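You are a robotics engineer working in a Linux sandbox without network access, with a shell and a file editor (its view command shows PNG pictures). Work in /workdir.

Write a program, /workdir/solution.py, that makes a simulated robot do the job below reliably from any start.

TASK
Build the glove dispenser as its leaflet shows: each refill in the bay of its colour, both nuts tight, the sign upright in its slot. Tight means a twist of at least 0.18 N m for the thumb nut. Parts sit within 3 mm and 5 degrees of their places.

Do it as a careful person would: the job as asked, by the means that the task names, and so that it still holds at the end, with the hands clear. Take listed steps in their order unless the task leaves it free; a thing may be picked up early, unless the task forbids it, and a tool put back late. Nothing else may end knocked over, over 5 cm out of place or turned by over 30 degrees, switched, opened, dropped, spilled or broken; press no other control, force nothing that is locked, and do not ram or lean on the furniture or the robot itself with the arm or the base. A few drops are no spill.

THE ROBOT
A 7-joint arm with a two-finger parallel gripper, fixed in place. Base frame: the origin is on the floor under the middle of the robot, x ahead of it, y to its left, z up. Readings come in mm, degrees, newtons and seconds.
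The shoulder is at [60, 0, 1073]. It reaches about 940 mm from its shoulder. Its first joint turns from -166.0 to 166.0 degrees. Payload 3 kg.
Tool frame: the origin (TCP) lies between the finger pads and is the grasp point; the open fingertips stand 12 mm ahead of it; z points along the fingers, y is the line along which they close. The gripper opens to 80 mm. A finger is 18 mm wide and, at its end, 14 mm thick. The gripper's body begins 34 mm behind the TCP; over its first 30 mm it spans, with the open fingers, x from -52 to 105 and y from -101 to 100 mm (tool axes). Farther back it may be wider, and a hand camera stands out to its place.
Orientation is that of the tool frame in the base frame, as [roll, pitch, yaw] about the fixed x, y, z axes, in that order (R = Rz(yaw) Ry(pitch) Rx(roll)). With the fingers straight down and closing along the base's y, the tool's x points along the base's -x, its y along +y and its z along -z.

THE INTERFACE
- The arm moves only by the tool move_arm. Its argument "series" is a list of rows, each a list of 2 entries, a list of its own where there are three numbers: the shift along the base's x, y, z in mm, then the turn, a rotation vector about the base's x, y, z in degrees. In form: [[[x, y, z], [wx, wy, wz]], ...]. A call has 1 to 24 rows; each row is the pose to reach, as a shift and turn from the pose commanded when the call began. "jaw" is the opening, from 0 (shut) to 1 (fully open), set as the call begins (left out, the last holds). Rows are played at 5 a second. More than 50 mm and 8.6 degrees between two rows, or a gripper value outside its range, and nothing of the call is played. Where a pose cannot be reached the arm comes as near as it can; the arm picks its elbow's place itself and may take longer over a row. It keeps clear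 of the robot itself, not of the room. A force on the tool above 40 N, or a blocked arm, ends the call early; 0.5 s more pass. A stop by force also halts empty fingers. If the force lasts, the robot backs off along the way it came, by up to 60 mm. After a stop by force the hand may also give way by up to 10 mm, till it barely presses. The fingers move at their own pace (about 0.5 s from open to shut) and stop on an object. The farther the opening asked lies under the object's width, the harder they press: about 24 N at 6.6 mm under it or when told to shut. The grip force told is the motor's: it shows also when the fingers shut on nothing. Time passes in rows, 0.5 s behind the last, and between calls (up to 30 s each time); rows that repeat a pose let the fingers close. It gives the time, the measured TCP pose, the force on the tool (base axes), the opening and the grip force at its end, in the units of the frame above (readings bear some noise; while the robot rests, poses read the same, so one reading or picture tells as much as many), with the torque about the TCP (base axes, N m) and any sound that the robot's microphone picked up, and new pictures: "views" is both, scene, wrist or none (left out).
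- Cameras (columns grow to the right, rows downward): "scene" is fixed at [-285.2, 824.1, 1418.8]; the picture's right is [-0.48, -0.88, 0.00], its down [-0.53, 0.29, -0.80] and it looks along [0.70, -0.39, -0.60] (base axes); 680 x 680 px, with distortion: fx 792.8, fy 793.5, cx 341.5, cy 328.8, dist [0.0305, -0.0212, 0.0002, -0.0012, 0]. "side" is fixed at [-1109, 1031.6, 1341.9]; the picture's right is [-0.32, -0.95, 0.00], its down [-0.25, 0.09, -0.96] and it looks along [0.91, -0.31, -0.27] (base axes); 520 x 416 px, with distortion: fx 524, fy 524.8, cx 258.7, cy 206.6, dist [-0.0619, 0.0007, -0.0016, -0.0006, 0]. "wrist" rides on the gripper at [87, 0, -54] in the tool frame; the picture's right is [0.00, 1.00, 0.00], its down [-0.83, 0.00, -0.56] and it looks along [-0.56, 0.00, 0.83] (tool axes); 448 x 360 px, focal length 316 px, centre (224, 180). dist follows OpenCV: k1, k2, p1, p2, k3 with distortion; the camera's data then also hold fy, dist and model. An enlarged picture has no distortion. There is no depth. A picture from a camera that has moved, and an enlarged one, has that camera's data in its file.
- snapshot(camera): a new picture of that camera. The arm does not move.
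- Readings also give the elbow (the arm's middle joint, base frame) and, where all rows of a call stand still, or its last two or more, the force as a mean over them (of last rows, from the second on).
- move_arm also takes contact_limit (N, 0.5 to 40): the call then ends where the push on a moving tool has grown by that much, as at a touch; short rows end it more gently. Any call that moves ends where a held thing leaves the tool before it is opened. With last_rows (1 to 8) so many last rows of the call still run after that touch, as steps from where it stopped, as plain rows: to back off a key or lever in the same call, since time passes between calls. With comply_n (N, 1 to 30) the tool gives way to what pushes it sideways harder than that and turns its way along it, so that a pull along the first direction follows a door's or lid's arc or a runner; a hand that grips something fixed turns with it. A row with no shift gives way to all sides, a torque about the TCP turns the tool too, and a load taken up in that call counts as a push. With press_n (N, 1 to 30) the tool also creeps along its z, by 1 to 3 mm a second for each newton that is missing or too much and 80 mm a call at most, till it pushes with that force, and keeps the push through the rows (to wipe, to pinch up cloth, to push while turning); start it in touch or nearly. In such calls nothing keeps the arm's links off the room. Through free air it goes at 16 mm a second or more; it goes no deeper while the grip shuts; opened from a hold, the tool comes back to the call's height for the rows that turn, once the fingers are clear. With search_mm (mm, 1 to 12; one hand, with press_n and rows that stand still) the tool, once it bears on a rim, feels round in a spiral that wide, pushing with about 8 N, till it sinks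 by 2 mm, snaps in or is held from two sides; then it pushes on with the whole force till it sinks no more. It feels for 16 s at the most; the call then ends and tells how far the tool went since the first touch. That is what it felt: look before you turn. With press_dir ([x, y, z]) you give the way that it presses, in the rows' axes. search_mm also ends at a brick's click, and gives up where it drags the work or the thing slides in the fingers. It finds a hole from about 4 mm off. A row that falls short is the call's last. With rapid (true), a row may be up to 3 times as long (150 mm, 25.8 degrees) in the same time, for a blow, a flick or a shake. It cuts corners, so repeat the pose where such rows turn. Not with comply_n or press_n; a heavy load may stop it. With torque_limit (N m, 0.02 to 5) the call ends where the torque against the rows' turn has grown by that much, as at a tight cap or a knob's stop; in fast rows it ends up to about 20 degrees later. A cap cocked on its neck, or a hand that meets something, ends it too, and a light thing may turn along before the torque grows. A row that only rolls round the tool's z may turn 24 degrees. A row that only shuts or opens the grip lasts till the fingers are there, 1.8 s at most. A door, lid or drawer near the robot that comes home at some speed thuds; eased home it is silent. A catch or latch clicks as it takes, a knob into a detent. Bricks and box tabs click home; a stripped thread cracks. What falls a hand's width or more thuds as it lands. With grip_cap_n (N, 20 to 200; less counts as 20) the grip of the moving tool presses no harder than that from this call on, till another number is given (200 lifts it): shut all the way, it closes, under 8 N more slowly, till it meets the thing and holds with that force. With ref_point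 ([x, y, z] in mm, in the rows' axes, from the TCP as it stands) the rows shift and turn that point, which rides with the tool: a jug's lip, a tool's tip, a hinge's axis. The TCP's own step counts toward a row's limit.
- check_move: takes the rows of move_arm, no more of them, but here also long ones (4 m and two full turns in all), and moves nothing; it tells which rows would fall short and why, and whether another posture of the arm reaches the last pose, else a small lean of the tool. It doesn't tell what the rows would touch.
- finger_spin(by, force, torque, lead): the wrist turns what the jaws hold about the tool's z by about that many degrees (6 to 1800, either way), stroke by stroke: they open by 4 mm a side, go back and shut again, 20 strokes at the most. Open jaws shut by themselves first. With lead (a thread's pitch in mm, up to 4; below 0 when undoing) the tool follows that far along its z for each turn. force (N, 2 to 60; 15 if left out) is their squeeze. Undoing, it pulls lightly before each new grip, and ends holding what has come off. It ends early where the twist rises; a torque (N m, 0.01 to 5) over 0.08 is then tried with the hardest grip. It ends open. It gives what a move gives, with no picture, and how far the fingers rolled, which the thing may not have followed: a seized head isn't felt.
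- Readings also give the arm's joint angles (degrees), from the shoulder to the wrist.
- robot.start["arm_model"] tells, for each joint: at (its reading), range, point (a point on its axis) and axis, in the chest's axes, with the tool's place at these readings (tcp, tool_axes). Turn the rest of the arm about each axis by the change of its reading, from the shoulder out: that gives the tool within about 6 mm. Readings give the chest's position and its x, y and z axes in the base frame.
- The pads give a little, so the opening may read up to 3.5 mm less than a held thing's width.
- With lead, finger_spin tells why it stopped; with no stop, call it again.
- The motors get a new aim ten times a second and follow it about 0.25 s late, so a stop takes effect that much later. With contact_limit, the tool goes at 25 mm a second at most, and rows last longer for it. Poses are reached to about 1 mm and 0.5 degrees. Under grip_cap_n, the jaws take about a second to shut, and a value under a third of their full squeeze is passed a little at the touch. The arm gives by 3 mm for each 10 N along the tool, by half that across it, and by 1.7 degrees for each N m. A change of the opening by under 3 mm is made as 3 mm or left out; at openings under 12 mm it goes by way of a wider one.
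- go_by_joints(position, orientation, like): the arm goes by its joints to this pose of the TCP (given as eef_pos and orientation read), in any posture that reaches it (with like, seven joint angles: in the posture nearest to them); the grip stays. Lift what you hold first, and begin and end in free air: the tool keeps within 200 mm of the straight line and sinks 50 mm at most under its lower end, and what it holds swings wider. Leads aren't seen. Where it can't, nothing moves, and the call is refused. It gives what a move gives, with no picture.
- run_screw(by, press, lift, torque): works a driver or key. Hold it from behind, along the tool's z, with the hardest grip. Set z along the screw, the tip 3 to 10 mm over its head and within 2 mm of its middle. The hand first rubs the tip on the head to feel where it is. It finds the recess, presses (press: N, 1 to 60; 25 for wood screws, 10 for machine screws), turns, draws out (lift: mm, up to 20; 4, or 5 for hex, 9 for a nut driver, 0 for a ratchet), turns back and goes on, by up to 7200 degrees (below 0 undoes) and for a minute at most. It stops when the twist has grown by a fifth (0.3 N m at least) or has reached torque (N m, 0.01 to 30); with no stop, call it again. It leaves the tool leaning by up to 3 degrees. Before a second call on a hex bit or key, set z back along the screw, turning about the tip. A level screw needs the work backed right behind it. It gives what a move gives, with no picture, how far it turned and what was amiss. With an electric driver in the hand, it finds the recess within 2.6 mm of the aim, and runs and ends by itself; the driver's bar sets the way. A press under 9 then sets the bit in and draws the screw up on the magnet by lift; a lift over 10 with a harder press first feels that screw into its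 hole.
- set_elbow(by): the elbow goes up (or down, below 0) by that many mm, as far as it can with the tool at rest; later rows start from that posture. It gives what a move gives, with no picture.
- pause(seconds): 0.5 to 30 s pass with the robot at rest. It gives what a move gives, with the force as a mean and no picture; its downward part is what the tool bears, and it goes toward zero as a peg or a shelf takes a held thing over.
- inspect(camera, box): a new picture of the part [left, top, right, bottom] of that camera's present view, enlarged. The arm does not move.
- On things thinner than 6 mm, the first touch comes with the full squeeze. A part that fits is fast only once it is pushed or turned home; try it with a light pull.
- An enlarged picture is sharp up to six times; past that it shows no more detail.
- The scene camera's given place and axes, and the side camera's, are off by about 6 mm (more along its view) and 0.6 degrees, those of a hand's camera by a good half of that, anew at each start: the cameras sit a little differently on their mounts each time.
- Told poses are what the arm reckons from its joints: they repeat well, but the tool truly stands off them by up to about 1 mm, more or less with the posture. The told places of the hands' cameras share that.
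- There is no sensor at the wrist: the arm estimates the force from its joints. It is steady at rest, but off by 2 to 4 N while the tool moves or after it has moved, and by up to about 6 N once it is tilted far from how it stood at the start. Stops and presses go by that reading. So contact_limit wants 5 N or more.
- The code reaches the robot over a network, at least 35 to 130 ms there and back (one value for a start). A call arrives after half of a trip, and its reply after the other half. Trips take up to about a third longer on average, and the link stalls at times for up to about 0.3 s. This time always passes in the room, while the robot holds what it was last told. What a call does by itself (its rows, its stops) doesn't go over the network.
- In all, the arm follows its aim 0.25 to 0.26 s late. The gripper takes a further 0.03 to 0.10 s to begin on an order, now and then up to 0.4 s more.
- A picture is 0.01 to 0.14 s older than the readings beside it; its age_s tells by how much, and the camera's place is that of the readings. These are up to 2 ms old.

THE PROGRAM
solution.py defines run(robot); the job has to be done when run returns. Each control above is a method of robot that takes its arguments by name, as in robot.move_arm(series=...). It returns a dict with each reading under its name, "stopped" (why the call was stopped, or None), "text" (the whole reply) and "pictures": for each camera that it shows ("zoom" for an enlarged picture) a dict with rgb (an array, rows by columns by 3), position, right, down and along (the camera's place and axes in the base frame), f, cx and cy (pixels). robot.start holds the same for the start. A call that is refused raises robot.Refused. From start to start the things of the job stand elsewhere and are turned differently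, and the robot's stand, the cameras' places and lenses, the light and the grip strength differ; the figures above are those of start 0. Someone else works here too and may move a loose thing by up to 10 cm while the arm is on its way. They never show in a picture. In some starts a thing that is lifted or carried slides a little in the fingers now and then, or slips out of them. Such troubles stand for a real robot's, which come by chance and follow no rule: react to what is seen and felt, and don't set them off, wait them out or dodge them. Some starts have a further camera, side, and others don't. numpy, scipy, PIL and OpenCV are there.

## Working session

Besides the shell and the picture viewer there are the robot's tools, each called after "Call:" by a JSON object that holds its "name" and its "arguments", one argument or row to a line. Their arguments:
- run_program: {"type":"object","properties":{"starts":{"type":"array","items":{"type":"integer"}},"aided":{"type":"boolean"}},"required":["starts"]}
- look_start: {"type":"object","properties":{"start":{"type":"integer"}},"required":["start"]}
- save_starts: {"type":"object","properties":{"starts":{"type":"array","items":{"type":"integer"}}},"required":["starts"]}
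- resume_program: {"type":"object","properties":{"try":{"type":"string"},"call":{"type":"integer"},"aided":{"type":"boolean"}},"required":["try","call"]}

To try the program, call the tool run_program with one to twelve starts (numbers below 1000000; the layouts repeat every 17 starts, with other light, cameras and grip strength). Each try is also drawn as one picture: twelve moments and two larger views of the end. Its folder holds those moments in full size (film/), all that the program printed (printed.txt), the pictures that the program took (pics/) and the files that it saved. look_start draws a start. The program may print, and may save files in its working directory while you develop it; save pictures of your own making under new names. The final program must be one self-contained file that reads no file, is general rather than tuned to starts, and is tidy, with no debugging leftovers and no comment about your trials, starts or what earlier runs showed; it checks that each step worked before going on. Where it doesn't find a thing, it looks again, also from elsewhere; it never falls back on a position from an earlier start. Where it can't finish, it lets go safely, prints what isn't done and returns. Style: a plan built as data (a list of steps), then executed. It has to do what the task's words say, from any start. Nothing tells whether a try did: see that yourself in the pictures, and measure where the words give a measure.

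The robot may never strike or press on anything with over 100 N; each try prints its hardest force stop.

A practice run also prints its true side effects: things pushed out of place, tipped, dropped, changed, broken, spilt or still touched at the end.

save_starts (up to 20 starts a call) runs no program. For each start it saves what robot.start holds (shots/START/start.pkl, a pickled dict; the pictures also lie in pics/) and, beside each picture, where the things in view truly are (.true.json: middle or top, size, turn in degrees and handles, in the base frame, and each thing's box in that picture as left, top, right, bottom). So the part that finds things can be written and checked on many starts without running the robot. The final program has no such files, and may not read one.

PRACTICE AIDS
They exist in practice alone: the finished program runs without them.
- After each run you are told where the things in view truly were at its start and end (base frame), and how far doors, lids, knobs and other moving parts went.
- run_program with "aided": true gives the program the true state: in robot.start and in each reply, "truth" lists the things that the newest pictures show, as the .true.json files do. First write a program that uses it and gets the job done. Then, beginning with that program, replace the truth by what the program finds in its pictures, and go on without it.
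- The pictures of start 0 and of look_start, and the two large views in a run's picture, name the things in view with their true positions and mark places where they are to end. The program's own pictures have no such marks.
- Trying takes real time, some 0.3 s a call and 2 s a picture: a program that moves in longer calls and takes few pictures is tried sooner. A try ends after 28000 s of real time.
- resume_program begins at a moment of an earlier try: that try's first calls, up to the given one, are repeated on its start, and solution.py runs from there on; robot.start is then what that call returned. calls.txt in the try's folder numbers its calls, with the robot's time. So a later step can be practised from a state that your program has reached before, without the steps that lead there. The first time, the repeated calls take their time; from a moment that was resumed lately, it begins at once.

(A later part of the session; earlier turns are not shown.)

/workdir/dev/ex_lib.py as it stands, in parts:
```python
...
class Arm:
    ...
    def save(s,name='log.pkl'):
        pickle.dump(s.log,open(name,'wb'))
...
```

View /workdir/runs/060_start193/film.png

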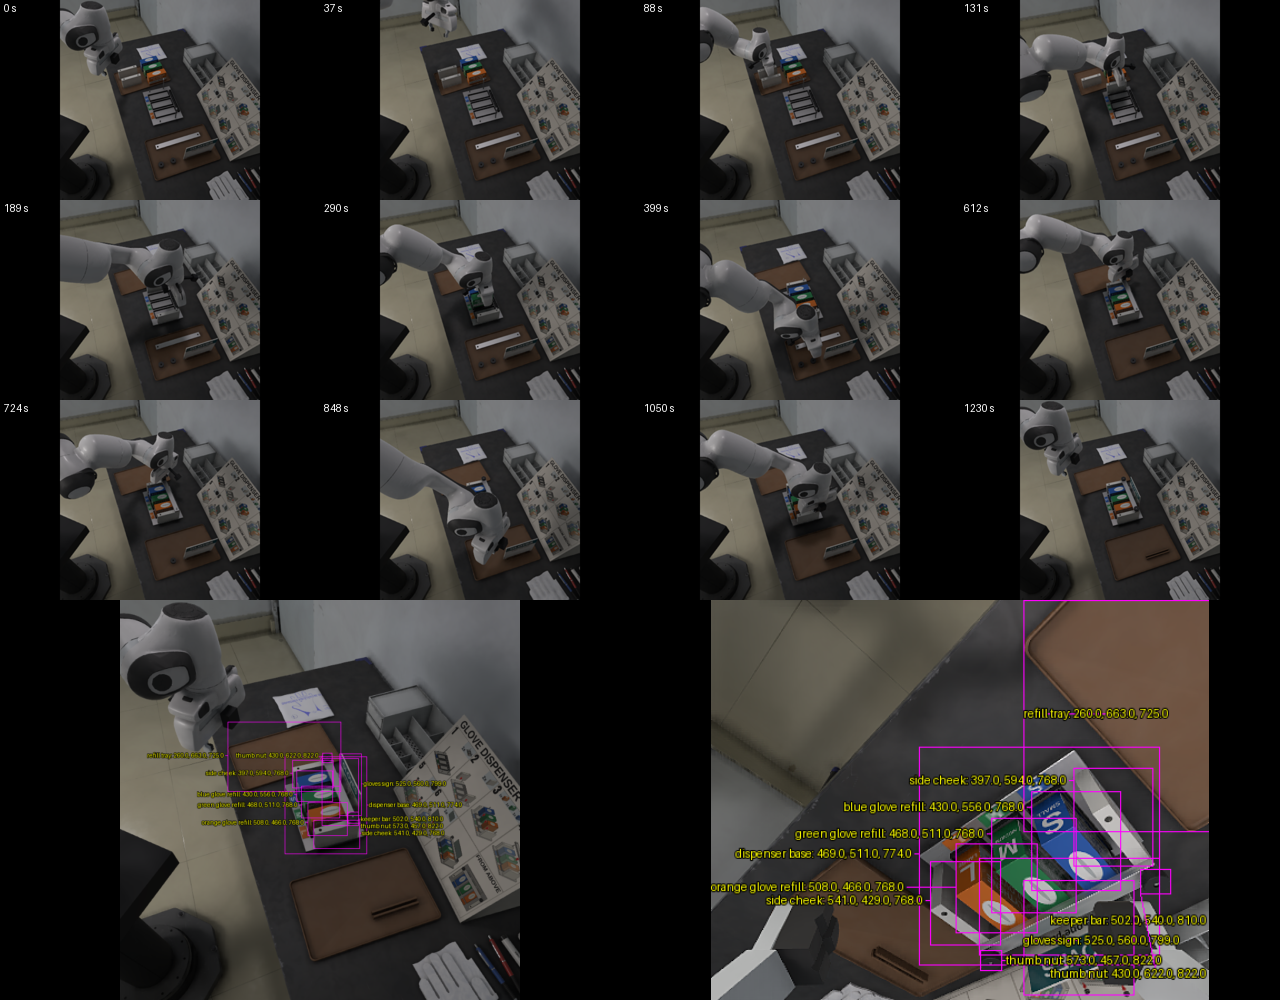

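```bash
cd /workdir; python - <<'E'
from PIL import Image, ImageDraw
import glob
starts=[186,187,188,189,191,192,194,195,196,197]
for k,grp in enumerate((starts[:5],starts[5:])):
    W=Image.new('RGB',(12*165,5*180),'black')
    d=ImageDraw.Draw(W)
    for r,s in enumerate(grp):
        im=Image.open(f'runs/060_start{s}/film.png')
        for i in range(12):
            x,y=(i%4)*320+60,(i//4)*200
            W.paste(im.crop((x,y,x+200,y+200)).resize((165,165),Image.LANCZOS),(i*165,r*180+14))
        d.text((2,r*180),str(s),fill='yellow')
    W.save(f'/tmp/final_{k}.png')
E
sed -n 1843,1886p solution.py; sed -n 1985,2057p solution.py
```

```text
    def fit(self, place):
        """Bring a part to the named place, and make sure that it sits there."""
        bench = self.bench
        kind, seat = places(bench.colours)[place]
        if not bench.held:
            if any(part.kind is kind and self.fell_home(part, seat) for part in bench.missing()):
                return
            part = self.choose(kind, seat)
            self.take(part, self.surround(part, seat))
        part = bench.held
        self.line_up()
        self.insert()
        self.let_go()
        if kind is NUT:
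            bench.book(part, self.seat)
            return
        part.forget()
        self.arm.slide(50, 8)
        if not bench.check_seat(part, self.seat):
            raise Trouble(f"the {kind.name} does not sit in its place")

    def steady(self, place):
        """The slot lets the sign lean. If it does, stand it upright between the nearly shut fingers."""
        arm, bench = self.arm, self.bench
        sign, seat = bench.sign, places(bench.colours)[place][1]
        for _ in range(4):
            if sign.seat is None:
                self.fit(place)
            if tilt_of(sign.seat) < 1.7:
                return
            sign.pose = bench.base @ level(sign.seat @ shift(*SIGN.foot)) @ shift(*-SIGN.foot)
            tool = self.plan_grasp(sign, seat).tool
            if tool is None:
                raise Trouble("no room to reach the sign")
            bench.travel(raised(tool, 50))
            self.come_down(tool, 50, SIGN)
            self.open_round(SIGN, SIGN.width)
            arm.slide(50, 8)
            if not bench.check_seat(sign, seat):
                raise Trouble("the sign does not sit in its place")
        raise Trouble("the sign does not stay upright")

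    # the nuts

                if part.seat is None:
                    part.forget()
        if bench.base is not None and isinstance(trouble, BaseMoved):
            bench.follow_base()

    def give_up(self):
        """Put down what is held and get the hand out of the way."""
        for _ in range(ATTEMPTS):
            with contextlib.suppress(Trouble):
                self.get_clear()
                if self.bench.held:
                    self.put_back()
                return


# ---------------------------------------------------------------- the plan

ATTEMPTS = 12


@dataclass(frozen=True)
class Step:
    action: str     # a method of Builder
    thing: str

    def __str__(self):
        return f"{self.action} the {self.thing}"


PLAN = [
    Step("find", "base"),
    Step("calibrate", "hand camera"),
    Step("find", "parts"),
    Step("fit", "left cheek"),
    Step("fit", "right cheek"),
    Step("fit", "blue refill"),
    Step("fit", "green refill"),
    Step("fit", "orange refill"),
    Step("fit", "keeper bar"),
    Step("fit", "left thumb nut"),
    Step("tighten", "left thumb nut"),
    Step("fit", "right thumb nut"),
    Step("tighten", "right thumb nut"),
    Step("fit", "sign"),
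    Step("steady", "sign"),
    Step("check", "dispenser"),
    Step("withdraw", "hand"),
]


def carry_out(builder, step):
    """Attempt a step until it works. Gives the last trouble if it never does, or else None."""
    trouble = None
    for _ in range(ATTEMPTS):
        try:
            if trouble:
                builder.recover(trouble)
            getattr(builder, step.action)(step.thing)
            return None
        except Trouble as new:
            trouble = new
    return trouble


def run(robot):
    builder = Builder(robot)
    for number, step in enumerate(PLAN):
        if trouble := carry_out(builder, step):
            builder.give_up()
            print(f"Could not {step}: {trouble}.")
            print("Not done:", "; ".join(map(str, PLAN[number:])))
            return
    print("The dispenser is built.")
```

View /tmp/final_0.png

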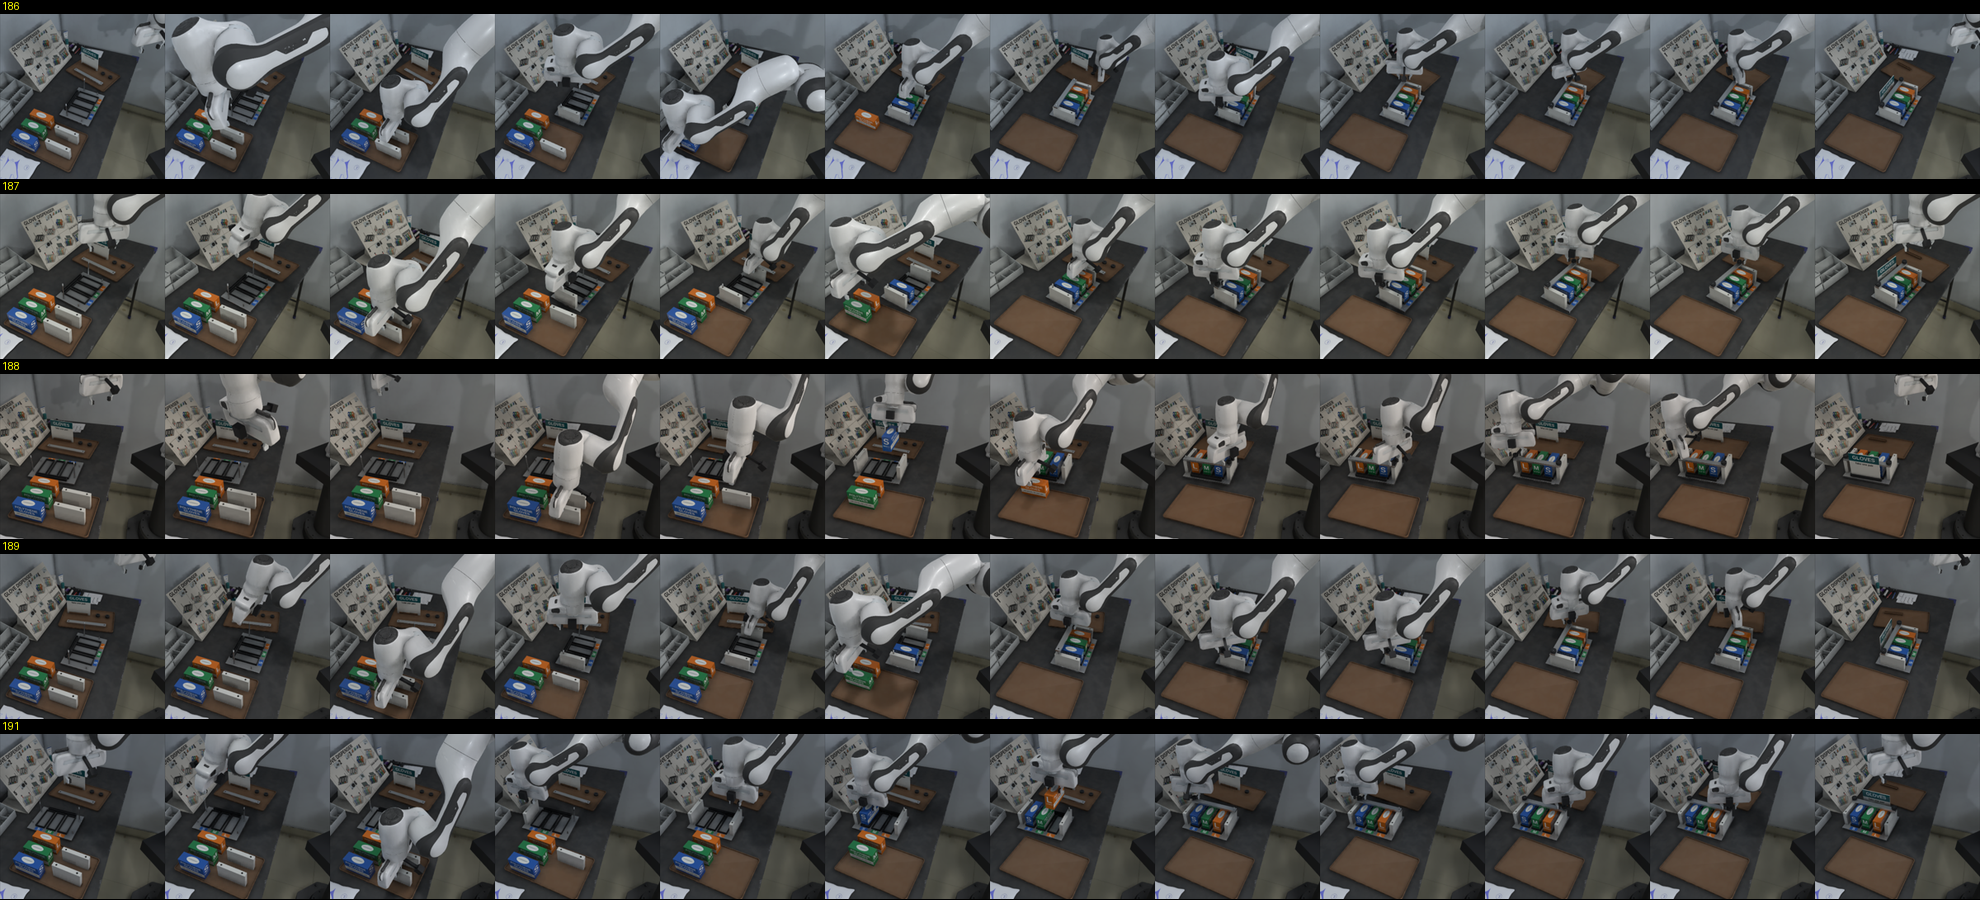

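View /tmp/final_1.png

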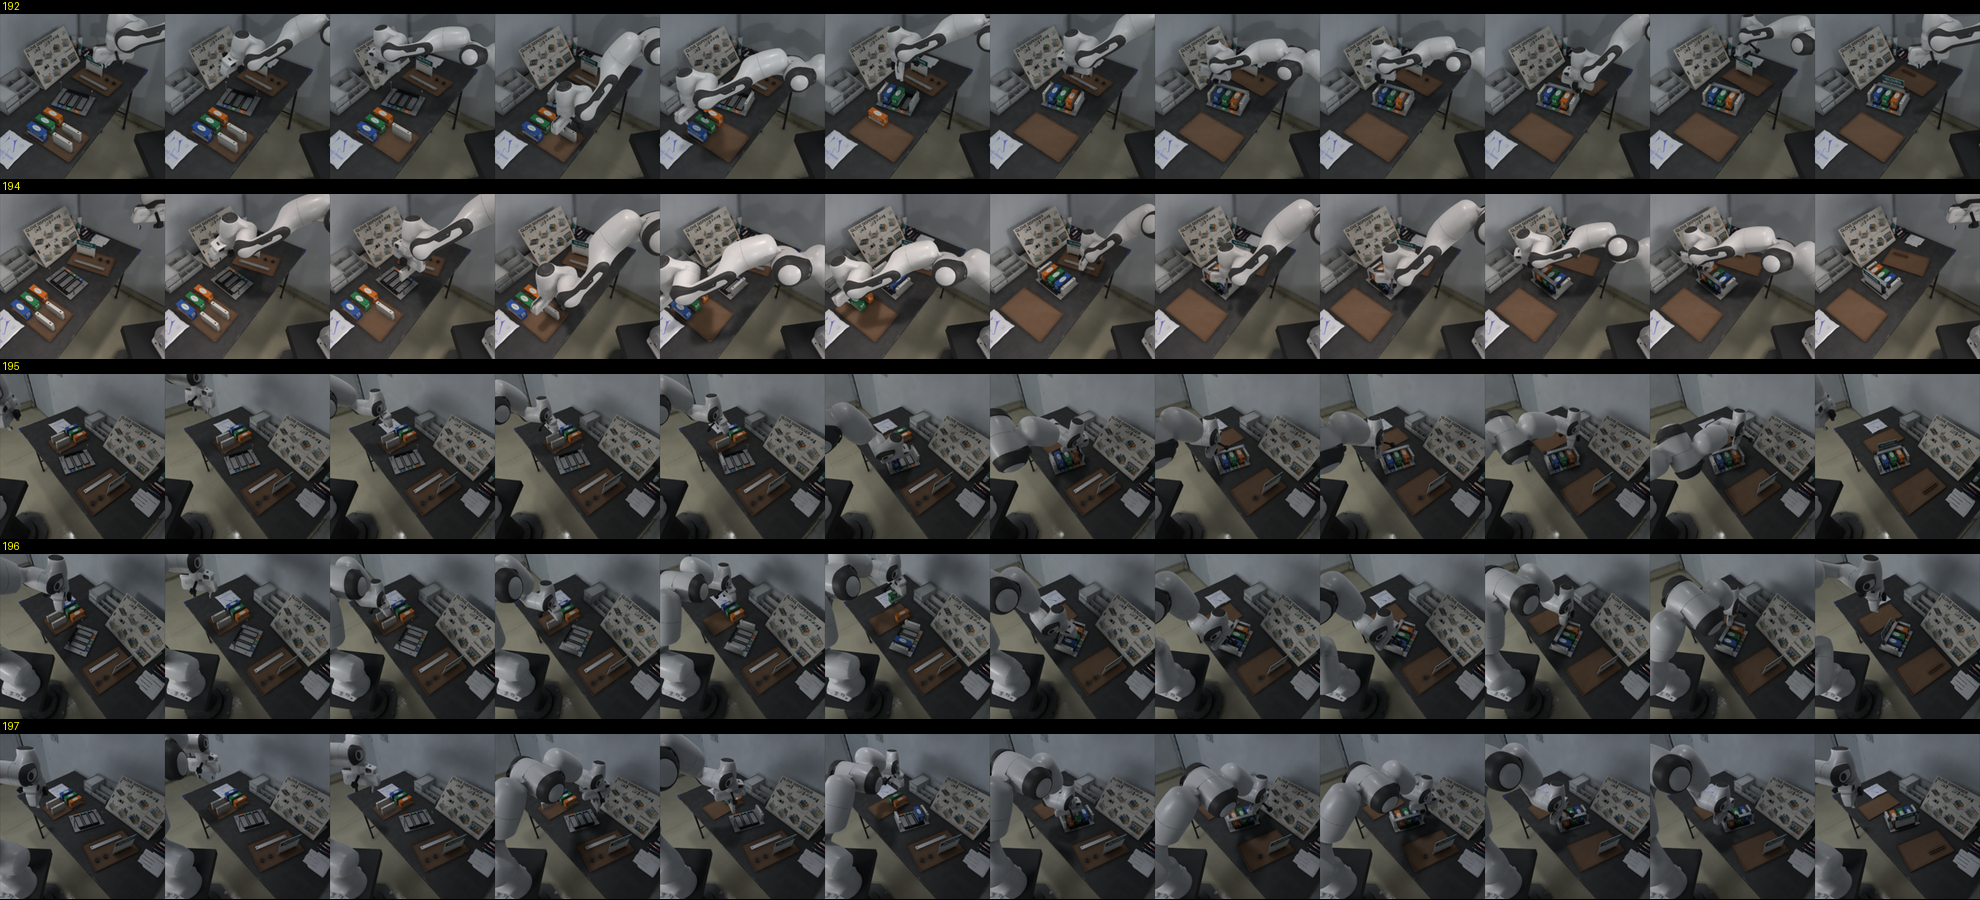

